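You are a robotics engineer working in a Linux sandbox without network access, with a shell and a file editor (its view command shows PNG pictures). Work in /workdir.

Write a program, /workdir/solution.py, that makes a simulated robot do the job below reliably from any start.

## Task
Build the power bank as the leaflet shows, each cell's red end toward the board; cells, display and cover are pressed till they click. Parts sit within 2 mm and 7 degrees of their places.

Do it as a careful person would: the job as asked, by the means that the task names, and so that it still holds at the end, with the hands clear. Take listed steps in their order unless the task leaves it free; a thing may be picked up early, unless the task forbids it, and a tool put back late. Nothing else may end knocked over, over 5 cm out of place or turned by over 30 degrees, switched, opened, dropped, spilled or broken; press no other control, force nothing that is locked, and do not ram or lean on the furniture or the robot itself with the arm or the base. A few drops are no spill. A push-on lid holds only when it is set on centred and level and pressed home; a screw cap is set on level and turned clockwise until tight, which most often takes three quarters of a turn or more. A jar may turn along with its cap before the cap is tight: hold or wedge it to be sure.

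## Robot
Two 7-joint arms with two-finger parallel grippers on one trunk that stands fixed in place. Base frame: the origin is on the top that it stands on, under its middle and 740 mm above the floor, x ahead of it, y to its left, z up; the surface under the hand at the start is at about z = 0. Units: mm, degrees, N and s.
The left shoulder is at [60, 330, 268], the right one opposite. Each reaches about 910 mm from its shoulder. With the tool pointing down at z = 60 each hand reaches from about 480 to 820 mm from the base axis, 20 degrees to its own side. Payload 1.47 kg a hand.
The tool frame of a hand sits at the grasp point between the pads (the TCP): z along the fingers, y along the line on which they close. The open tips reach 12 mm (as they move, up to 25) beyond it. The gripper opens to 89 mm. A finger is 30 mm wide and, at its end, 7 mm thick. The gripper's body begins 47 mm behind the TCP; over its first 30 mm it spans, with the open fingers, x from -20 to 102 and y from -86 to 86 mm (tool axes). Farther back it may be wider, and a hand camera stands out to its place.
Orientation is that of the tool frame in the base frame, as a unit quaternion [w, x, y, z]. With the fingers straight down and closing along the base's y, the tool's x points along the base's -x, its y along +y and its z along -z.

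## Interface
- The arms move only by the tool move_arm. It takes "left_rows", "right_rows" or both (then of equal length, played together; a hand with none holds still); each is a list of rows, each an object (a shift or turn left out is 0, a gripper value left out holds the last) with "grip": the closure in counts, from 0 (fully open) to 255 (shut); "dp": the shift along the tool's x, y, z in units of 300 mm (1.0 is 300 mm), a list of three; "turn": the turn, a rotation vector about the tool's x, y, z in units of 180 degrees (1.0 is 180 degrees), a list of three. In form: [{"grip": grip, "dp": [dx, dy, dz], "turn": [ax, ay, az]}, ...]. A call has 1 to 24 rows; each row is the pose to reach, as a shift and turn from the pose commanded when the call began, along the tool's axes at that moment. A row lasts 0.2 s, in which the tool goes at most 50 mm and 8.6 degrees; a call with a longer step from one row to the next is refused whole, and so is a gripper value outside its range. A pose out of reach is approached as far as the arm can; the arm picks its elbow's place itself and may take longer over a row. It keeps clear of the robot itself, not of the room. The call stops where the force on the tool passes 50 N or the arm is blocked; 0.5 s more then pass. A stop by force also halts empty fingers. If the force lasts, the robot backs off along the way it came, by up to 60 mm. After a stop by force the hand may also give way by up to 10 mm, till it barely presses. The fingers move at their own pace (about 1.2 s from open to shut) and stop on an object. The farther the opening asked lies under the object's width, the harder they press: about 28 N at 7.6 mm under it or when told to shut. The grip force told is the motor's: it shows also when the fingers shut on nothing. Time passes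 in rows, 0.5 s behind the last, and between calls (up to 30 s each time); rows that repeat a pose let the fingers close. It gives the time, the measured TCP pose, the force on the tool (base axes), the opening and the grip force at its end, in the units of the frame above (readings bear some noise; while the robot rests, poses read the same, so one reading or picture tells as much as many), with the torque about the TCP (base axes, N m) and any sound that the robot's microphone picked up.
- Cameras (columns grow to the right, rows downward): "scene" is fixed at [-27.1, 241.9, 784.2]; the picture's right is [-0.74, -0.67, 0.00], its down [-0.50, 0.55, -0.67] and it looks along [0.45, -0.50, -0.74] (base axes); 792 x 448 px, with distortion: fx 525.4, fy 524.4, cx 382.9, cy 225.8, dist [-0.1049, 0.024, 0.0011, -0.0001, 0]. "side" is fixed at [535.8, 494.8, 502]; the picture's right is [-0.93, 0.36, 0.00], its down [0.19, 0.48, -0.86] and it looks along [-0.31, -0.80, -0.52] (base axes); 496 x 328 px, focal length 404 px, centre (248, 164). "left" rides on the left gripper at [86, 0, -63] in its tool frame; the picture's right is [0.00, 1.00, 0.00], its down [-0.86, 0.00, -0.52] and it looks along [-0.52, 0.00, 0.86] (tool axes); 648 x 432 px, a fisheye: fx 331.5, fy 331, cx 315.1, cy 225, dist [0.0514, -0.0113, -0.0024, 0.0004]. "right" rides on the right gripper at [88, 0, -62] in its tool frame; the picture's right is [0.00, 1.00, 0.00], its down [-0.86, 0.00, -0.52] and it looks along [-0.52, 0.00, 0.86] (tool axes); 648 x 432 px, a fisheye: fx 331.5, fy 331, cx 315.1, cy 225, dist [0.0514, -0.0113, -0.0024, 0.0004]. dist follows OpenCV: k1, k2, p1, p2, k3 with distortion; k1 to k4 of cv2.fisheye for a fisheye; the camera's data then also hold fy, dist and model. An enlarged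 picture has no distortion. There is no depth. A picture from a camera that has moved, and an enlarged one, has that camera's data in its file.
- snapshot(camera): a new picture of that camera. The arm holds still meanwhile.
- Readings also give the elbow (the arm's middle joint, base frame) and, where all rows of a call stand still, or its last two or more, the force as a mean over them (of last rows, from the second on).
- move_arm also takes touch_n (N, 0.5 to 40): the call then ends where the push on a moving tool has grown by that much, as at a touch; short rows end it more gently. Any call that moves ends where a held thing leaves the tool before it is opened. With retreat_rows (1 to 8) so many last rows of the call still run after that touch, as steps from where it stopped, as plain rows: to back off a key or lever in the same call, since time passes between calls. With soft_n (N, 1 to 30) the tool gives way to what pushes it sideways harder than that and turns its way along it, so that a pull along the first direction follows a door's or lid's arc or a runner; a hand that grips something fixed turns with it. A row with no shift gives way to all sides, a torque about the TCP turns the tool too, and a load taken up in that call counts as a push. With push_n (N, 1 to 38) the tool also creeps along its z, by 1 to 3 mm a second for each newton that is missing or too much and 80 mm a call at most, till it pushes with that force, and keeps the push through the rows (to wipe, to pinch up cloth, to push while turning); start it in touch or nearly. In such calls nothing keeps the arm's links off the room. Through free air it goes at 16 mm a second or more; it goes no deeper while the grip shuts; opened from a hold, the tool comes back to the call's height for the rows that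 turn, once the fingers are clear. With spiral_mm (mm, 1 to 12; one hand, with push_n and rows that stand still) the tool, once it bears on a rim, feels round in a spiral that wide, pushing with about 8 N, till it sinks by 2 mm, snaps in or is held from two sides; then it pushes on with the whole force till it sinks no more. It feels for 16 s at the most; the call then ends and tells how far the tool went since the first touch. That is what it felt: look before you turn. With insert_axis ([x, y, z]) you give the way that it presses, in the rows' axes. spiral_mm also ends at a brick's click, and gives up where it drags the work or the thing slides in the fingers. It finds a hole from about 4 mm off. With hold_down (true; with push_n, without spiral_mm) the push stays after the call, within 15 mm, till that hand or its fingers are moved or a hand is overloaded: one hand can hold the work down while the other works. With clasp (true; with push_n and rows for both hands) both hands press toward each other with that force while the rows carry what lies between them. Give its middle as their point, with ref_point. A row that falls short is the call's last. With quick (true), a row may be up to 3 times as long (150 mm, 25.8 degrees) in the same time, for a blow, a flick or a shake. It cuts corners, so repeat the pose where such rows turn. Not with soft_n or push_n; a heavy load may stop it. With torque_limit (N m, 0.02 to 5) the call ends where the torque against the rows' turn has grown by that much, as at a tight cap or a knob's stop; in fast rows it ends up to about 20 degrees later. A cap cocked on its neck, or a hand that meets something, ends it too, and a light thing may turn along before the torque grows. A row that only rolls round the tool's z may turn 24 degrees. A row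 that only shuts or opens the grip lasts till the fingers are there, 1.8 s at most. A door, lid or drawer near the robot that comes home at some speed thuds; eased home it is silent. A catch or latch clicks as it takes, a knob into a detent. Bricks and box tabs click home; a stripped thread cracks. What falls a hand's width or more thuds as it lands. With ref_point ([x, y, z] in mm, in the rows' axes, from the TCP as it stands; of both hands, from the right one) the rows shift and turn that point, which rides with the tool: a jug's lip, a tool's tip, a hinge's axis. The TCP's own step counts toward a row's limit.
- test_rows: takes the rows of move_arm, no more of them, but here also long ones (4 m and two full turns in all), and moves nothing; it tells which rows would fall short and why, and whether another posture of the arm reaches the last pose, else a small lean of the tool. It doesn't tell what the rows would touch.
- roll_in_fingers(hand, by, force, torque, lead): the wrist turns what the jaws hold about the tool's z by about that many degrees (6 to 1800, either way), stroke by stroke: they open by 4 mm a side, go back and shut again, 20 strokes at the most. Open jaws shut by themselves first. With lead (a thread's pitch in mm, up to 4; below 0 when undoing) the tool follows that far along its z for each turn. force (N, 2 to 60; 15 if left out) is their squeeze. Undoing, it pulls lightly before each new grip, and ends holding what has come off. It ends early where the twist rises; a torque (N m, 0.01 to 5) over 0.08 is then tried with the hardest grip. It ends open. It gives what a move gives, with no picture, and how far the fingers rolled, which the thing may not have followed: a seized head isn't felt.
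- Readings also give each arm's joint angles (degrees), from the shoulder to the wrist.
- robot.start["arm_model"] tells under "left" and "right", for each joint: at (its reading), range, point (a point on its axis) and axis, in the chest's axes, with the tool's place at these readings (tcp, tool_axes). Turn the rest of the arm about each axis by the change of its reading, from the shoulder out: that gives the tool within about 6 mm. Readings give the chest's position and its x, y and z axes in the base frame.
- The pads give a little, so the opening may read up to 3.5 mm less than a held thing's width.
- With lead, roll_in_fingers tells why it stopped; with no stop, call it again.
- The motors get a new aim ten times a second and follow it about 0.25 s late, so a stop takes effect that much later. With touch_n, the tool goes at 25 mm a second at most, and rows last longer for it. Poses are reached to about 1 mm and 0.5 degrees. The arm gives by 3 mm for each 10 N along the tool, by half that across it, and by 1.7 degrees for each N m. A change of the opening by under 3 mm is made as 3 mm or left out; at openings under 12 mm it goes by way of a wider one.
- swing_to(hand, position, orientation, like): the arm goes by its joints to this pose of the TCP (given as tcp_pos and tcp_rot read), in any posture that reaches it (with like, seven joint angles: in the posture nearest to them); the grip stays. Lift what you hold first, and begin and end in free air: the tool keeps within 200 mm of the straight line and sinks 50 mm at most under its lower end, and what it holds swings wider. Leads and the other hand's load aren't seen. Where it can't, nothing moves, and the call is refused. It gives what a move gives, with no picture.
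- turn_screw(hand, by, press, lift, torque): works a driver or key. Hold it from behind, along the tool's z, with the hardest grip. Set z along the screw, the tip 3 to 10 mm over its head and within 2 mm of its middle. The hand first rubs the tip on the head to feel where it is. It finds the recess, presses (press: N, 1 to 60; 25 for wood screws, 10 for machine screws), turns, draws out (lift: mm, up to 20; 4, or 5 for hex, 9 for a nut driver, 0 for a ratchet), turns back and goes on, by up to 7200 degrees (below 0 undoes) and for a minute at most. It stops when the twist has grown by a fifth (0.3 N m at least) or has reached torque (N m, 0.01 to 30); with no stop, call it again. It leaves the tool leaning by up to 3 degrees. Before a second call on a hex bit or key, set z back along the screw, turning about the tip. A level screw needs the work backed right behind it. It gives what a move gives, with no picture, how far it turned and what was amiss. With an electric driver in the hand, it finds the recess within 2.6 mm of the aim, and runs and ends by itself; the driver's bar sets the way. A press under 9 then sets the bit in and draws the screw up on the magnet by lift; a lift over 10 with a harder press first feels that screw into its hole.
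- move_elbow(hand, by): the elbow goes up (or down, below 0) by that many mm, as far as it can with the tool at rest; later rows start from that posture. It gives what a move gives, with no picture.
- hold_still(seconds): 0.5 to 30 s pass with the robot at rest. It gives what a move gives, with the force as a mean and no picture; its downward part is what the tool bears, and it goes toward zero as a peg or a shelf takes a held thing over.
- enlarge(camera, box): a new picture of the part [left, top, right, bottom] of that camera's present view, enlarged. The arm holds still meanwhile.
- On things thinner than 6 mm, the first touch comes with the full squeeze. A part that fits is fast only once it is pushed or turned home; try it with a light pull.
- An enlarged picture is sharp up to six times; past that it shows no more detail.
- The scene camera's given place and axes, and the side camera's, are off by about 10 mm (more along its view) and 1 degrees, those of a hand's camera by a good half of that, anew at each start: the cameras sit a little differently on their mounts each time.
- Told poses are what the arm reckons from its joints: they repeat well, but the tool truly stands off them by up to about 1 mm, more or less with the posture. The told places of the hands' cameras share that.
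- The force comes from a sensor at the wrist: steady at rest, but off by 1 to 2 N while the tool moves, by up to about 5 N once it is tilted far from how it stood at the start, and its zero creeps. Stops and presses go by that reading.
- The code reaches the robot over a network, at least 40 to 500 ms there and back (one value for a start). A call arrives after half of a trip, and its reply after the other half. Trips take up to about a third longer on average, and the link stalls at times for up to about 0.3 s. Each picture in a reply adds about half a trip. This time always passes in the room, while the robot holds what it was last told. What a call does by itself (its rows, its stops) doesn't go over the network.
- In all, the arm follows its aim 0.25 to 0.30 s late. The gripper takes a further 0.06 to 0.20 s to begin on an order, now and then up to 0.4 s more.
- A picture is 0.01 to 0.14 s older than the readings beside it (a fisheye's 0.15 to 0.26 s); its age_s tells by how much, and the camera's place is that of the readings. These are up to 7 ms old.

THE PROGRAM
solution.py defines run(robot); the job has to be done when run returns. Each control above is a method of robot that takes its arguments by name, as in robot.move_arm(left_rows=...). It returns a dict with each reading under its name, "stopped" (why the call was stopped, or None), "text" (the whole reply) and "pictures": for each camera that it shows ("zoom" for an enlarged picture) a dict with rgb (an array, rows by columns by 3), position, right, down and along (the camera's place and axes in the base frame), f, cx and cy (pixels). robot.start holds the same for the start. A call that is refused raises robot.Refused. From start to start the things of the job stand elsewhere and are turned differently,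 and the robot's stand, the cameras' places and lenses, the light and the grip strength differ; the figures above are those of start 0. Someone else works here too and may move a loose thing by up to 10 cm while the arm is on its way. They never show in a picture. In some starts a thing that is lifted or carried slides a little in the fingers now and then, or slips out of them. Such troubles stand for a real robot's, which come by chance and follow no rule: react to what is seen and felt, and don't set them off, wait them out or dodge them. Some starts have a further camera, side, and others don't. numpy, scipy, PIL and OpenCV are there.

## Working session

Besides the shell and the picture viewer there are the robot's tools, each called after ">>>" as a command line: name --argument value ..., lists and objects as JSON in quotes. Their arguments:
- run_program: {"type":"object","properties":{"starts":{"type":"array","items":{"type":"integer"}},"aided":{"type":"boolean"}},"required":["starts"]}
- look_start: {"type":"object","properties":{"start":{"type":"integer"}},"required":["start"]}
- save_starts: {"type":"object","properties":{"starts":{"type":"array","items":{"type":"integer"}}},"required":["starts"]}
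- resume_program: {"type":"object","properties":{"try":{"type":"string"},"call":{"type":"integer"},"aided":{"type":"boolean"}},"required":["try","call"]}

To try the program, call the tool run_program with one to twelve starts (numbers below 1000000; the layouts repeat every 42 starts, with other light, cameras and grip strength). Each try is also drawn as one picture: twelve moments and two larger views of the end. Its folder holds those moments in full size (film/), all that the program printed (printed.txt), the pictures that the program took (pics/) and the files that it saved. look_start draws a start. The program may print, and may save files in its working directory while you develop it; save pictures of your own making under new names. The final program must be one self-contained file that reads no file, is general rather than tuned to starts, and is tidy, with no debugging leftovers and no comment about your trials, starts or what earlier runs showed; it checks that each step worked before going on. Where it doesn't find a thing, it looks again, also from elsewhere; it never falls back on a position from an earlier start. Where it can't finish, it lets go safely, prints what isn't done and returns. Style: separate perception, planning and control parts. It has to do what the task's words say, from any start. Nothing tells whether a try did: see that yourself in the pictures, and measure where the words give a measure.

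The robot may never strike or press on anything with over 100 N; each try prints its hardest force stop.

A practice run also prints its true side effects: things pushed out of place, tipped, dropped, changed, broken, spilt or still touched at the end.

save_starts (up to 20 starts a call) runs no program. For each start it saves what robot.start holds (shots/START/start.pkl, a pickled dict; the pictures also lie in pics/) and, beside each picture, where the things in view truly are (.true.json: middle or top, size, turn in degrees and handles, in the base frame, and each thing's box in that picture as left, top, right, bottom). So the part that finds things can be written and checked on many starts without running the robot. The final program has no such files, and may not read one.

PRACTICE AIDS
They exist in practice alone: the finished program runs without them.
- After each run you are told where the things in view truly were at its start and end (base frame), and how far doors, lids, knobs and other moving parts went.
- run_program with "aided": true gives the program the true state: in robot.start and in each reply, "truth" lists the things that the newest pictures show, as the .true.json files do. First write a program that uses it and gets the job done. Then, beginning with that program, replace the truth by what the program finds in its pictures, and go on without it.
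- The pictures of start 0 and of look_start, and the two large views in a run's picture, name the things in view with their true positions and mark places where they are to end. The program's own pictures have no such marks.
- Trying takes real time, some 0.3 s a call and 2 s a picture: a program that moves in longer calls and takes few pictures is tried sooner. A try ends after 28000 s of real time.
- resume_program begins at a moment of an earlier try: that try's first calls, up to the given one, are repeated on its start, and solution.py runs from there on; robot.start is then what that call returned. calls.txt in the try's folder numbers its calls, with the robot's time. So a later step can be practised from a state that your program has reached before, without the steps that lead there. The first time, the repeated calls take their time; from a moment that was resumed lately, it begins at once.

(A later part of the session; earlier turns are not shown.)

```bash
cd /workdir && ls && cat build.sh && wc -l src/*.py && cat src/a_head.py src/b_parts.py
```

```text
__pycache__
build.sh
build_ex.sh
dev.py
ex.py
lib0.py
mkcore.sh
mont.py
pics
runs
shots
show.py
solution.py
src
start0
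tmp
truth.py
cat src/[a-i]_*.py > tmp/core.py; cat src/[a-z]_*.py > tmp/full.py
if [ "$1" = final ]; then cp tmp/full.py solution.py; else cat tmp/full.py ${1:-dev.py} > solution.py; fi
python3 -m py_compile solution.py
  116 src/a_head.py
  272 src/b_parts.py
  214 src/d_fit.py
  100 src/e_find.py
   64 src/f_arm.py
  281 src/g_plan.py
  140 src/h_grips.py
  177 src/i_hand.py
 1364 total
"""Build the power bank: board, display, four cells and cover go into the case.

The parts of this file, in order:
  geometry     rigid transforms
  parts        shapes of the things, each in its own frame
  perception   finding things by colour, fitting their edges, calibrating a hand camera
  planning     arm kinematics, clearances, choice of grips and postures
  control      moves of one hand, with the checks that go with them
  task         the leaflet's steps, each one checked

Lengths are in mm, angles in degrees. A pose is a 4 x 4 matrix. A part's frame lies in the
middle of its underside (a cell's: in its middle); in the finished power bank all frames are
parallel, with x pointing away from the board's end.
"""
import itertools
from dataclasses import dataclass, field

import cv2
import numpy as np
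from scipy import ndimage
from scipy.optimize import least_squares
from scipy.spatial.transform import Rotation


# ======================================================================== geometry

def rot(axis, degrees):
    return Rotation.from_euler(axis, degrees, degrees=True).as_matrix()


def rotvec(vector):
    return Rotation.from_rotvec(vector, degrees=True).as_matrix()


def turn_of(matrix):
    return Rotation.from_matrix(matrix).as_rotvec(degrees=True)


def pose(position=(0, 0, 0), rotation=np.eye(3)):
    result = np.eye(4)
    result[:3, :3], result[:3, 3] = rotation, position
    return result


def flat_pose(x, y, z, yaw):
    return pose((x, y, z), rot('z', yaw))


def inverse(p):
    return pose(-p[:3, :3].T @ p[:3, 3], p[:3, :3].T)


def apply(p, points):
    return np.asarray(points, float) @ p[:3, :3].T + p[:3, 3]


def shifted(p, shift):
    return pose(p[:3, 3] + shift, p[:3, :3])


def raised(p, height):
    return shifted(p, (0, 0, height))


def nudged(p, step):
    """The pose moved by a shift and a turn, both along its own axes."""
    return p @ pose(step[:3], rotvec(step[3:6]))


def difference(a, b):
    """The shift and turn, along a's axes, that lead from a to b."""
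    d = inverse(a) @ b
    return np.r_[d[:3, 3], turn_of(d[:3, :3])]


def distance(a, b):
    return float(np.linalg.norm(a[:3, 3] - b[:3, 3]))


def angle_between(a, b):
    return float(np.linalg.norm(difference(a, b)[3:]))


def yaw_of(p):
    return float(np.degrees(np.arctan2(p[1, 0], p[0, 0])))


def tilt_of(p):
    return float(np.degrees(np.arccos(np.clip(p[2, 2], -1, 1))))


def wrap(degrees):
    return (degrees + 180) % 360 - 180


def unit(v):
    v = np.asarray(v, float)
    return v / np.maximum(np.linalg.norm(v, axis=-1, keepdims=True), 1e-12)


def corners(low, high):
    return np.array(list(itertools.product(*zip(low, high))), float)


def box_distance(points, frame, low, high):
    """Signed distance of points from a box given in a frame."""
    local = apply(inverse(frame), points)
    out = np.maximum(np.asarray(low) - local, local - np.asarray(high))
    return np.linalg.norm(np.maximum(out, 0), axis=-1) + np.minimum(out.max(axis=-1), 0)


def segment_distance(points, a, b):
    a, b = np.asarray(a, float), np.asarray(b, float)
    share = np.clip((points - a) @ (b - a) / max((b - a) @ (b - a), 1e-9), 0, 1)
    return np.linalg.norm(points - a - share[..., None] * (b - a), axis=-1)


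# ======================================================================== parts

BENCH = ((0, -500), (680, 180))    # corners of the area in which the parts may lie

# Colour mixes that are higher on the inner side of an edge than on the outer side.
LIGHT = (0.33, 0.34, 0.33)
DARK = (-0.33, -0.34, -0.33)
WHITE = (0.0, 0.5, 0.5)
PALE = (0.0, 0.0, 1.0)
RED = (1.0, -1.0, 0.0)
WARM = (1.0, 0.0, 0.0)
TEAL = (-1.0, 1.0, 0.0)
MAGENTA = (0.5, -1.0, 0.5)
RED_NOT_PURPLE = (0.7, 0.0, -0.7)
NOT_BLUE = (0.5, 0.0, -0.5)


@dataclass
class Edges:
    """Points on a thing's edges, with the way along, the way out and the colour inside."""
    points: np.ndarray
    along: np.ndarray
    out: np.ndarray
    colour: np.ndarray

    def __getitem__(self, keep):
        return Edges(self.points[keep], self.along[keep], self.out[keep], self.colour[keep])

    def __len__(self):
        return len(self.points)

    @staticmethod
    def join(pieces):
        return Edges(*(np.concatenate([getattr(piece, name) for piece in pieces])
                       for name in ('points', 'along', 'out', 'colour')))

    def facing(self, eye):
        return np.sum((eye - self.points) * self.out, axis=1) > 0


def line(a, b, out, colour, gap=1.0, margin=0.5):
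    a, b = np.asarray(a, float), np.asarray(b, float)
    length = np.linalg.norm(b - a)
    count = max(2, int((length - 2 * margin) / gap + 1.437))
    share = np.linspace(margin, length - margin, count)[:, None] / length
    return Edges(a + share * (b - a), *(np.tile(np.asarray(v, float), (count, 1))
                                        for v in (unit(b - a), out, colour)))


def rectangle(xs, ys, z, colour, gap=1.0, margin=0.5, sides='xXyY'):
    """Edges of a level rectangle; x and y name its low sides, X and Y its high ones."""
    (x0, x1), (y0, y1) = sorted(xs), sorted(ys)
    ends = {'x': ((x0, y0), (x0, y1), (-1, 0, 0)), 'X': ((x1, y0), (x1, y1), (1, 0, 0)),
            'y': ((x0, y0), (x1, y0), (0, -1, 0)), 'Y': ((x0, y1), (x1, y1), (0, 1, 0))}
    return Edges.join([line((*ends[s][0], z), (*ends[s][1], z), ends[s][2], colour, gap, margin)
                       for s in sides])


def silhouette(xs, ys, zs, colour, eye, gap=1.0, margin=0.5, sides='xXyY'):
    """Outline of an upright box: the top of the walls turned away, the foot of the others."""
    foot, top = (rectangle(xs, ys, z, colour, gap, margin, sides) for z in zs)
    return Edges.join([foot[foot.facing(eye)], top[~top.facing(eye)]])


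def ring(x, radius, angles, axial, radial, colour):
    """An arc round the x axis whose way out is axial or radial."""
    c, s, ones = np.cos(angles), np.sin(angles), np.ones(len(angles))
    return Edges(np.c_[x * ones, radius * c, radius * s], np.c_[0 * c, -s, c],
                 np.c_[axial * ones, radial * c, radial * s], np.tile(colour, (len(angles), 1)))


def patch(tint, xs, ys, z, counts=(3, 3)):
    """A level grid of points that show one tint ('!' before it: any other)."""
    return tint, np.array([(x, y, z) for x in np.linspace(*xs, counts[0]) for y in np.linspace(*ys, counts[1])])


@dataclass
class Hold:
    """A way to take a part: across its y (turn 0) or its x (turn 90), the finger tips down to a level.

    The hand may be offset along the part, rolled and skewed against it, and pitched by up to so much."""
    turn: float
    width: float
    levels: tuple
    offsets: tuple
    rolls: tuple = (0,)
    skews: tuple = (0,)
    pitch: float = 30
    cost: float = 0.0


class Shape:
    """A kind of thing: its box, its edges as seen from an eye, and the walls that hide them."""
    name, low, high, walls, holds = '', (0, 0, 0), (0, 0, 0), (), ()
    patches = ()    # how it looks from afar; the first patch is the one that is sought first
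    level = 1.5     # about how high its frame is when it lies on the bench
    spread = (6, 6, 4, 1.5, 1.5, 10)    # how far off a guess of its pose may be, along and about each axis
    yaws = (-180, 180)
    rolls = (0,)    # turns about its x that make no difference to it
    proud = 0.0     # how far over its seat it rests before the click
    drop = 1.5      # how far over that it may be let go

    def edges(self, eye):
        raise NotImplementedError

    def gap(self, points):
        return box_distance(points, np.eye(4), self.low, self.high)

    def outline(self):
        return corners(self.low, self.high)

    @property
    def middle(self):
        return (np.array(self.low) + self.high) / 2


class Case(Shape):
    name, low, high = 'case', (-88.8, -23.5, 0), (88.8, 23.5, 13)
    RIM, DIVIDER, FLOOR = 9.8, 11.9, 2.0
    BAYS, LANES = (-20.8, 50.0), (-11.05, 11.05)
    BOARD_SEAT = pose((-71.55, 0, 7.0))
    COVER_SEAT = pose((0, 0, RIM))
    walls = ([((-89, 21.4, 0), (89, 23.3, 9.4)), ((-89, -23.3, 0), (89, -21.4, 9.4))]
             + [((x - 2.6, -20, 0), (x + 2.6, 20, 11.5)) for x in (-56.3, 14.6, 85.4)]
             + [((x + dx - 3.3, -1.8, 0), (x + dx + 3.3, 1.8, 11)) for x in BAYS for dx in (-23.9, 23.9)])
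    holds = (Hold(0, 47, (2.5,), (0, 15, -15, 30, -30, 50, -50, 68, -68)),)
    patches = (patch('teal', (14, 15), (-12, 12), 9, (1, 3)), patch('vivid', (-50, 80), (-14, 14), 8, (8, 3)),
               patch('red', (-49, -43), (-11, 11), 7, (2, 2)), patch('red', (22, 28), (-11, 11), 7, (2, 2)),
               patch('teal', (85, 86), (-14, 14), 8, (1, 4)), patch('!teal', (-80, 80), (-30, 30), 6, (8, 2)),
               patch('!teal', (-95, 95), (-15, 15), 6, (2, 3)))

    def __init__(self, content=()):
        """'content' holds the boxes of what is already built in."""
        self.walls = [*Case.walls, *content]
        self.marks = Edges.join([piece for x in self.BAYS for y in self.LANES for piece in self._marks(x, y)])

    def _marks(self, x, y):
        yield rectangle((x - 30, x - 17.95), (y - 7, y + 7), self.FLOOR, RED, 1.5, 1.5)
        yield rectangle((x + 20.8, x + 28.9), (y - 0.9, y + 0.9), self.FLOOR, WARM, 1.5, 0.6)
        x, y = x - 24.15, y + 0.8
        for sign, tip in ((-1, 'xy'), (1, 'XY')):
            yield rectangle((x + sign * 0.9, x + sign * 4.2), (y - 0.9, y + 0.9), self.FLOOR, WHITE, 1, 0.6,
                            'yY' + tip[0])
            yield rectangle((x - 0.9, x + 0.9), (y + sign * 0.9, y + sign * 4.2), self.FLOOR, WHITE, 1, 0.6,
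                            'xX' + tip[1])

    def edges(self, eye):
        outer = Edges.join([silhouette((-88.8, 88.8), (-23.5, 23.5), (1.0, self.RIM), TEAL, eye, gap, 7.5, sides)
                            for gap, sides in ((2, 'yY'), (0.8, 'xX'))])
        inner = rectangle((-86.9, 86.9), (-21.6, 21.6), self.RIM, DARK, 2, 6, 'xyY')
        return Edges.join([self.marks, outer, inner[~inner.facing(eye)]])

    def gap(self, points):
        solids = [((-88.8, -23.5, 0), (88.8, 23.5, self.RIM)), ((-88.8, -4, 0), (-86, 4, 13)),
                  ((9, -23.5, 0), (20, 23.5, 13)), ((82.8, -23.5, 0), (88.8, 23.5, 13)),
                  ((-58.4, -21, 0), (-53.7, 21, self.DIVIDER))]
        return np.min([box_distance(points, np.eye(4), *solid) for solid in solids], axis=0)

    @classmethod
    def cell_seat(cls, bay, lane):
        return pose((cls.BAYS[bay], cls.LANES[lane], cls.FLOOR + Cell.RADIUS))


class Board(Shape):
    name, low, high = 'board', (-12.5, -18, 0), (12.5, 18, 7)
    DISPLAY_SEAT = pose((4.8, 0, 4.9))
    holds, drop, level = (Hold(0, 36, (2.6,), (-4, 0)),), 3.0, 7.0
    patches = (patch('light', (-9.5, -6), (7, 14), 7, (2, 3)), patch('light', (-9.5, -6), (-14, -7), 7, (2, 3)),
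               patch('dark', (1, 10), (-15, 15), 6, (3, 5)), patch('!light', (-9, -6), (0, 0), 5, (3, 1)),
               patch('!light', (-17, -17), (-14, 14), 3, (1, 5)), patch('!light', (-8, -8), (-22, 22), 3, (1, 2)),
               patch('!dark', (18, 18), (-14, 14), 0, (1, 4)))

    def edges(self, eye):
        pieces = []
        for sign, side in ((-1, 'y'), (1, 'Y')):
            pieces.append(rectangle((-12.35, -3.25), (sign * 3.25, sign * 17.95), 6.8, WARM, 0.6, 0.8))
            block = rectangle((-1.7, 12.45), (sign * 14.2, sign * 18), 6.8, DARK, 0.6, 0.8, 'X' + side)
            pieces.append(block[~block.facing(eye)])
        return Edges.join(pieces)


class Display(Shape):
    name, low, high = 'display', (-6, -12, 0), (6, 12, 8)
    holds, proud, level = (Hold(0, 24, (3.0,), (0,)), Hold(90, 12, (3.0,), (0,), cost=10)), 1.2, 7.0
    patches = (patch('red', (-2.5, 2.5), (9, 9), 8, (3, 1)), patch('dark', (-2.5, 2.5), (-8, 3), 8, (2, 4)),
               patch('!red', (-4, 4), (15, 18), 6, (3, 2)), patch('!red', (-9, 9), (6, 12), 6, (2, 2)),
               patch('!dark', (-7, 7), (-9, 5), 6, (2, 4)), patch('!dark', (-3, 3), (-13, -13), 6, (3, 1)))

    def edges(self, eye):
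        return Edges.join([rectangle((-5, 5), (6.95, 11), 8, RED, 0.5),
                           rectangle((-5, 5), (-11, 6.95), 8, DARK, 0.6, 0.5, 'xXy'),
                           silhouette((-6, 6), (-12, 12), (0.6, 7.66), WARM, eye, 0.8, 0.8)])


class Cell(Shape):
    name, low, high = 'cell', (-32.5, -9.2, -9.2), (32.5, 9.2, 9.2)
    RADIUS = 9.2
    holds = (Hold(0, 18.4, (-4.5, -3.0), (0, 8, -8, 16, -16, 23, -23), (0, 8, -8, 15, -15), pitch=50),
             Hold(90, 65, (-4.5,), (0, 5, -5, 9, -9, 12, -12, 14, -14), skews=(0, 12, -12), pitch=50, cost=18))
    rolls, proud, drop, level = (0, 8, -8, 15, -15), 6.0, 8.0, 10.5
    spread = (6, 6, 4, 0.01, 4, 10)
    patches = (patch('red', (-29, -25), (-4, 4), 5, (2, 3)), patch('purple', (-17, 0), (-5, 5), 4),
               patch('purple', (8, 27), (-5, 5), 4), patch('!purple', (-12, 28), (-14, 14), 0, (5, 2)))

    def gap(self, points):
        return np.maximum(np.abs(points[..., 0]) - 32.5, np.hypot(points[..., 1], points[..., 2]) - self.RADIUS)

    def edges(self, eye):
        bearing = np.arctan2(eye[2], eye[1])
        half = np.arccos(min(1.0, self.RADIUS / max(np.hypot(eye[1], eye[2]), 1e-6)))
        arc = bearing + np.radians(np.linspace(-65, 65, 25))
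        pieces = [ring(-22.1, 9.1, arc, 1, 0, RED_NOT_PURPLE)]
        for sign in (-1, 1):
            out = np.array([0, np.cos(bearing + sign * half), np.sin(bearing + sign * half)])
            pieces.append(line(9.1 * out + (-27, 0, 0), 9.1 * out + (31, 0, 0), out, MAGENTA, 1.2))
            if sign * eye[0] > 34:
                pieces.append(ring(sign * 32, 8.3, arc + np.pi, 0, 1, MAGENTA))
            else:
                pieces.append(ring(sign * 32, 8.3, arc, sign, 0, MAGENTA))
        return Edges.join(pieces)


class Cover(Shape):
    name, low, high = 'cover', (-88.8, -23.5, 0), (88.8, 23.5, 13)
    holds, proud = (Hold(0, 47, (3.5, 4.5), (0, 15, -15, 30, -30, 50, -50, 68, -68), (0, 5, -5)),), 1.3
    patches = (patch('dark', (-70, -64), (-4, 4), 13, (2, 2)), patch('dark', (-73.5, -60), (-11.5, 11.5), 13, (3, 4)),
               patch('light', (-82, -52), (-13, 13), 13, (2, 4)), patch('light', (-74, -60), (-19, 19), 13, (3, 2)),
               patch('light', (-45, 80), (-16, 16), 13, (8, 3)))

    def edges(self, eye):
        return Edges.join([rectangle((-76.85, -56.85), (-14.95, 14.95), 13, DARK, 0.7, 3)]
                          + [silhouette((-88.8, 88.8), (-23.45, 23.45), (-0.2, 11.65), PALE, eye, gap, 7.5, sides)
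                             for gap, sides in ((2, 'yY'), (0.8, 'xX'))])


class Leaflet(Shape):
    """It leans on a stand; its x runs along its foot, its y away from the reader."""
    name, low, high = 'leaflet', (-210, -96.5, 0), (210, 96.5, 265)
    FOOT, UP, OUT = np.array([0, -96.5, 0]), unit((0, 193, 265)), unit((0, -265, 193))
    level, yaws = 0.0, (-112, -68)

    def __init__(self):
        drawn = (patch('purple', (-166, -138), (60, 76), 0), patch('teal', (-160, -128), (36, 44), 0),
                 patch('!vivid', (-165, -125), (90, 100), 0), patch('dark', (-89, -87), (72, 76), 0, (1, 2)),
                 patch('dark', (14, 17), (78, 82), 0, (1, 2)), patch('dark', (116, 118), (62, 68), 0, (1, 2)),
                 patch('teal', (-48, -8), (153, 178), 0), patch('teal', (68, 98), (150, 172), 0),
                 patch('purple', (150, 182), (191, 209), 0))
        self.patches = [(tint, self.FOOT + points[:, :2] @ np.array([(1, 0, 0), self.UP])) for tint, points in drawn]

    def gap(self, points):
        return np.maximum(super().gap(points), (points - self.FOOT) @ self.OUT)


@dataclass(eq=False)
class Thing:
    shape: Shape
    pose: np.ndarray

    def gap(self, points):
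        return self.shape.gap(apply(inverse(self.pose), points))

    def outline(self):
        return apply(self.pose, self.shape.outline())

    @property
    def middle(self):
        return apply(self.pose, self.shape.middle)

    @property
    def top(self):
        return float(self.outline()[:, 2].max())
```

```bash
cd /workdir && cat src/d_fit.py src/e_find.py
```

```text
# ======================================================================== perception

class Camera:
    """What is known about one camera: how far it truly sits off its told place."""

    def __init__(self):
        self.error = np.zeros(6)


class View:
    """One picture with its lens and the place it was taken from."""

    def __init__(self, picture, camera):
        self.rgb = np.asarray(picture['rgb'])
        self.camera = camera
        axes = np.stack([picture[name] for name in ('right', 'down', 'along')], axis=1)
        self.told = pose(picture['position'], Rotation.from_matrix(axes).as_matrix())
        self.focal = np.array([picture['f'], picture.get('fy', picture['f'])], float)
        self.centre = np.array([picture['cx'], picture['cy']], float)
        self.model, self.dist = picture.get('model'), picture.get('dist')
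        self.size = np.array(self.rgb.shape[1::-1])
        self.blockers = []
        self._smooth = {}

    @property
    def pose(self):
        return nudged(self.told, self.camera.error)

    def project(self, points, camera_pose=None):
        """Pixels of points; those behind the camera land far outside the picture."""
        local = apply(inverse(self.pose if camera_pose is None else camera_pose), points)
        radius = np.maximum(np.hypot(local[..., 0], local[..., 1]), 1e-9)
        theta = np.arctan2(radius, local[..., 2])
        if self.model == 'fisheye':
            bent = theta * (1 + sum(k * theta ** (2 * i + 2) for i, k in enumerate(self.dist)))
            bent = np.where(theta < 1.4, bent, 9.0)
        else:
            bent = np.tan(np.minimum(theta, 1.4))
            if self.model == 'radial':
                bent = np.where(bent < 1.2, bent * (1 + self.dist[0] * bent ** 2 + self.dist[1] * bent ** 4), 9.0)
        return local[..., :2] * (bent / radius)[..., None] * self.focal + self.centre

    def inside(self, pixels, margin=0):
        return np.all((pixels >= margin) & (pixels <= self.size - 1 - margin), axis=-1)

    def pixels_per_mm(self, point):
        return self.focal[0] / np.linalg.norm(np.asarray(point) - self.told[:3, 3])

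    def smooth(self, sigma):
        sigma = round(float(sigma), 1)
        if sigma not in self._smooth:
            self._smooth[sigma] = cv2.GaussianBlur(self.rgb.astype(np.float32), (0, 0), sigma)
        return self._smooth[sigma]

    def sample(self, pixels, sigma=0.6):
        flat = np.clip(pixels, -9, 3000).astype(np.float32).reshape(len(pixels), -1, 2)
        values = cv2.remap(self.smooth(sigma), flat[..., 0], flat[..., 1], cv2.INTER_LINEAR,
                           borderMode=cv2.BORDER_REPLICATE)
        return values.reshape(*pixels.shape[:-1], 3)

    def hidden(self, points, boxes=()):
        """Which points lie behind the fingers or behind one of the (frame, low, high) boxes."""
        result = np.zeros(points.shape[:-1], bool)
        eye = self.pose[:3, 3]
        for frame, low, high in [*self.blockers, *boxes]:
            to_box = inverse(frame)
            start, way = apply(to_box, eye), (points - eye) @ to_box[:3, :3].T
            way = np.where(np.abs(way) < 1e-9, 1e-9, way)
            a, b = (np.asarray(low) - start) / way, (np.asarray(high) - start) / way
            enter, leave = np.minimum(a, b).max(axis=-1), np.maximum(a, b).min(axis=-1)
            result |= (enter < leave) & (enter < 1) & (leave > 0)
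        return result


def visible_edges(view, shape, place):
    """The edges of a shape that a view can show, their pixels and the outward normals there."""
    edges = shape.edges(apply(inverse(place), view.pose[:3, 3]))
    points = apply(place, edges.points)
    keep = view.inside(view.project(points), 5) & ~view.hidden(points, [(place, *b) for b in shape.walls])
    edges = edges[keep]
    pixels, ahead, outside = (view.project(apply(place, edges.points + step))
                              for step in (0, 0.2 * edges.along, 0.2 * edges.out))
    normals = unit(ahead - pixels)[:, ::-1] * (1, -1)
    normals *= np.sign(np.sum(normals * (outside - pixels), axis=1))[:, None]
    return edges, pixels, normals


@dataclass
class Matches:
    """Model points paired with the picture's edges; 'asked' counts the unpaired ones too."""
    view: View
    points: np.ndarray
    pixels: np.ndarray
    normals: np.ndarray
    weights: np.ndarray
    asked: int

    def gaps(self, place, camera_pose=None):
        seen = self.view.project(apply(place, self.points), camera_pose)
        return np.sum((seen - self.pixels) * self.normals, axis=1)


def match_edges(view, shape, place, reach):
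    """Seek each visible edge across its length, up to 'reach' mm from where it is expected."""
    edges, pixels, normals = visible_edges(view, shape, place)
    if not len(edges):
        return Matches(view, edges.points, pixels, normals, np.zeros(0), 0)
    span = max(2.5, reach * view.pixels_per_mm(place[:3, 3]))
    offsets = np.arange(-np.ceil(span) - 3, np.ceil(span) + 3.1, 0.5)
    tangents = normals[:, ::-1] * (1, -1)
    grid = (pixels[:, None, None] + offsets[None, :, None, None] * normals[:, None, None]
            + np.array([-1.5, 0, 1.5])[None, None, :, None] * tangents[:, None, None])
    profile = np.einsum('nktc,nc->nk', view.sample(grid), edges.colour) / 3
    drop = -5 * ndimage.gaussian_filter1d(profile, 1.6, axis=1, order=1, mode='nearest')
    peak = (drop >= np.roll(drop, 1, 1)) & (drop > np.roll(drop, -1, 1)) & (np.abs(offsets) <= span)
    merit = np.where(peak, np.maximum(drop, 0) * np.exp(-(offsets / span) ** 2), 0)
    rows, best = np.arange(len(edges)), np.clip(merit.argmax(axis=1), 1, len(offsets) - 2)
    before, top, after = (drop[rows, best + k] for k in (-1, 0, 1))
    where = offsets[best] + 0.25 * (before - after) / np.minimum(before - 2 * top + after, -1e-6)
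    found = (merit[rows, best] > 0) & (top > 5)
    return Matches(view, edges.points[found], (pixels + where[:, None] * normals)[found],
                   normals[found], np.sqrt(np.minimum(top[found] / 25, 1)), len(edges))


@dataclass
class Fit:
    """A fitted pose; 'quality' is the share of the visible edges that lie where they should."""
    pose: np.ndarray
    quality: float
    count: int

    def good(self, quality=0.6, count=40):
        return self.quality >= quality and self.count >= count


def search(view, shape, start, span, turn, step, axis):
    """The pose near 'start' with the best edges: turned about one of its axes, shifted along the others."""
    edges, _, normals = visible_edges(view, shape, start)
    if len(edges) < 12:
        return start
    every = slice(None, None, 1 + len(edges) // 160)
    edges, normals = edges[every], normals[every]
    across = np.delete(np.eye(3), axis, axis=0)
    turn_step = np.degrees(step / np.abs(edges.points @ across.T).max())
    offsets, angles = (np.arange(-int(np.ceil(limit / size)), int(np.ceil(limit / size)) + 1) * size
                       for limit, size in ((span, step), (turn, turn_step)))
    shifts = np.array(list(itertools.product(offsets, offsets))) @ across
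    width = max(1.0, 0.7 * step * view.pixels_per_mm(start[:3, 3]))
    best = (-np.inf, start)
    for angle in angles:
        rotation = rot('xyz'[axis], angle)
        pixels = view.project(apply(start, shifts[:, None] + edges.points @ rotation.T))
        drop = np.einsum('snc,nc->sn', view.sample(pixels - width * normals, 0.6 * width)
                         - view.sample(pixels + width * normals, 0.6 * width), edges.colour)
        score = np.maximum(np.tanh(drop / 35), -0.3).mean(axis=1)
        score -= 0.03 * (np.sum(shifts ** 2, axis=1) / max(span, step) ** 2 + (angle / max(turn, turn_step)) ** 2)
        if score.max() > best[0]:
            best = (score.max(), start @ pose(shifts[score.argmax()], rotation))
    return best[1]


def edge_system(matches, place, reach, move):
    """Weighted gaps (mm) of matched edges and their slopes; move(step) gives part and camera pose."""
    scale = matches.view.pixels_per_mm(place[:3, 3])
    gaps = matches.gaps(*move(np.zeros(6))) / scale
    slopes = np.stack([(matches.gaps(*move(1e-3 * e)) / scale - gaps) / 1e-3 for e in np.eye(6)], axis=1)
    weights = matches.weights / np.sqrt(1 + (gaps / max(0.3 * reach, 0.5 / scale)) ** 2)
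    weights = weights * np.sqrt(30 / max(len(gaps), 30)) / max(0.06, 0.3 / scale)
    return gaps * weights, slopes * weights[:, None]


def refine(view, shape, start, spread, prior=None, reaches=(1.6, 1.0, 0.6, 0.4)):
    """Fit a pose to the edges; 'spread' tells how far it may lie from 'prior' along each axis."""
    place, prior, stiffness = start, start if prior is None else prior, 1 / np.asarray(spread, float)
    for reach in reaches:
        matches = match_edges(view, shape, place, reach)
        if len(matches.points) < 10:
            return Fit(place, 0.0, matches.asked)
        for _ in range(3):
            gaps, slopes = edge_system(matches, place, reach, lambda step: (nudged(place, step), None))
            step = np.linalg.lstsq(np.vstack([slopes, np.diag(stiffness)]),
                                   -np.r_[gaps, stiffness * difference(prior, place)], rcond=None)[0]
            place = nudged(place, step)
    matches = match_edges(view, shape, place, reaches[-1])
    tolerance = max(0.9, 0.25 * view.pixels_per_mm(place[:3, 3]))
    return Fit(place, np.sum(np.abs(matches.gaps(place)) < tolerance) / max(matches.asked, 1), matches.asked)


def locate(view, shape, guess, span, turn, spread=None, axis=2):
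    """Search within 'span' mm and 'turn' degrees of a guess, then fit."""
    if view is None:
        return Fit(guess, 0.0, 0)
    start = guess
    if span > 5:
        start = search(view, shape, start, span, turn, 2.0, axis)
        span, turn = 2.0, min(turn, np.degrees(2.0 / max(shape.high[:2])))
    start = search(view, shape, start, span, turn, 0.7, axis)
    return refine(view, shape, start, shape.spread if spread is None else spread)


def calibrate(camera, sightings):
    """Set a hand camera's error so that all (view, fitted pose) of one resting thing agree."""
    seen = [(view.told, inverse(view.pose) @ place) for view, place in sightings]

    def residuals(x):
        common = nudged(sightings[0][1], x[6:])
        gaps = [difference(common, nudged(told, x[:6]) @ relative) / (0.3, 0.3, 0.3, 0.15, 0.15, 0.08)
                for told, relative in seen]
        return np.r_[np.concatenate(gaps), x[:3] / 6, x[3:6] / 0.8]

    solution = least_squares(residuals, np.r_[camera.error, np.zeros(6)], loss='soft_l1', f_scale=1.5)
    camera.error = solution.x[:6]
    return nudged(sightings[0][1], solution.x[6:]), float(np.sqrt(np.mean(solution.fun[:-6] ** 2)))


def bench_colour(view):
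    """The colour of the bench and the other pale things in a picture."""
    pixels = view.smooth(1.0)[::4, ::4].reshape(-1, 3)
    paleness = pixels.min(axis=1)
    low, high = np.percentile(paleness, (70, 92))
    return np.maximum(np.median(pixels[(paleness >= low) & (paleness <= high)], axis=0), 1)


def tints(view):
    """Maps, from 0 to 1, of how surely each pixel shows each tint."""
    def ramp(value, low, high):
        return np.clip((value - low) / (high - low), 0, 1)

    def over(a, b):
        return (a - b) / (a + b + 0.1)

    r, g, b = np.moveaxis(view.smooth(0.5) / bench_colour(view), -1, 0)
    maps = {'red': ramp(over(r, np.maximum(g, b)), 0.06, 0.2),
            'purple': ramp(over(b, g), 0.08, 0.22) * ramp(over(r, g), -0.04, 0.04) * ramp(over(b, r), -0.05, 0.08),
            'teal': ramp(over(g, r), 0.06, 0.18) * ramp(over(b, g), 0.16, 0.1),
            'dark': ramp(np.maximum(np.maximum(r, g), b), 0.6, 0.38),
            'light': ramp(np.minimum(np.minimum(r, g), b), 0.45, 0.7)}
    maps['vivid'] = np.minimum(maps['red'] + maps['purple'] + maps['teal'], 1)
    return maps


class TintMap:
    """A view's tints laid out on a grid over the bench, as they would be at one height or another."""
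    STEP, BORDER = 2.0, 100

    def __init__(self, view):
        self.view, self.maps, self.layers = view, tints(view), {}
        (x0, y0), (x1, y1) = np.array(BENCH) + [[-self.BORDER], [self.BORDER]]
        self.grid = np.stack(np.mgrid[x0:x1:self.STEP, y0:y1:self.STEP], axis=-1)

    def layer(self, tint, height):
        """A tint over the grid; where the view doesn't reach, it is neither there nor missing."""
        height = 4 * round(height / 4)
        if height not in self.layers:
            points = np.dstack([self.grid, np.full(self.grid.shape[:2], height)])
            pixels = self.view.project(points)
            seen = self.view.inside(pixels)
            seen[seen] = ~self.view.hidden(points[seen])
            columns, rows = np.moveaxis(np.where(seen[..., None], pixels + 0.5, 0).astype(int), -1, 0)
            self.layers[height] = seen, {name: values[rows, columns] for name, values in self.maps.items()}
        seen, layers = self.layers[height]
        return np.where(seen, 1 - layers[tint[1:]] if tint[0] == '!' else layers[tint], 0.4)

    def propose(self, shape, allowed, count):
        """Rough poses at which the shape's patches show, the likeliest first, with their scores.

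        allowed(points) tells which places are worth a thought."""
        anchor = shape.patches[0][1].mean(axis=0)
        patches = [(self.layer(tint, shape.level + points[:, 2].mean()), points - anchor)
                   for tint, points in shape.patches]
        seeds = np.argwhere(patches[0][0] > 0.6)
        seeds = seeds[allowed(np.c_[self.grid[tuple(seeds.T)], np.full(len(seeds), shape.level + anchor[2])])]
        reach = max(np.linalg.norm(points, axis=1).max() for _, points in patches)
        found = []
        for yaw in np.arange(*shape.yaws, min(10, np.degrees(1.7 * self.STEP / reach))):
            turn, cells, scores = rot('z', yaw), seeds, np.ones(len(seeds))
            for layer, points in patches:
                steps = np.round((points @ turn.T)[:, :2] / self.STEP).astype(int)
                shown = layer.take((cells @ (layer.shape[1], 1))[:, None] + steps @ (layer.shape[1], 1), mode='clip')
                scores = scores * (0.15 + 0.85 * shown.mean(axis=1))
                cells, scores = cells[scores > 0.2], scores[scores > 0.2]
            found.append(np.c_[self.grid[tuple(cells.T)] - (turn @ anchor)[:2], np.full(len(cells), yaw), scores])
        found, result = np.concatenate(found), []
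        while len(found) and len(result) < count:
            x, y, yaw, score = found[found[:, 3].argmax()]
            result.append((flat_pose(x, y, shape.level, yaw), score))
            found = found[(np.linalg.norm(found[:, :2] - (x, y), axis=1) > max(12, 0.25 * reach))
                          | (np.abs(wrap(found[:, 2] - yaw)) > 45)]
        return result


class Ground:
    """The wide pictures of the bench, which tell where it is plain and so probably even."""

    def __init__(self):
        self.views = []

    def roughness(self, points):
        spreads = [1.0]
        for view in self.views:
            pixels = view.project(points)
            if view.inside(pixels, 5).all() and not view.hidden(points).any():
                greys = view.sample(pixels[:, None], 1.0)[:, 0].mean(axis=1)
                spreads.append(np.ptp(greys) / (greys.mean() + 30))
        return round(min(spreads), 1)


def red_end_first(view, place):
    """Whether the end of a cell at its -x is the redder one."""
    ends = apply(place, [[(sign * x, y, 5) for x in (25, 27, 29) for y in (-3, 0, 3)] for sign in (-1, 1)])
    redness = view.sample(view.project(ends), 1.0) @ RED_NOT_PURPLE
    seen = view.inside(view.project(ends)) & ~view.hidden(ends)
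    return all(np.median(values[shown]) * sign > 0 for values, shown, sign in zip(redness, seen, (1, -1)) if shown.any())
```

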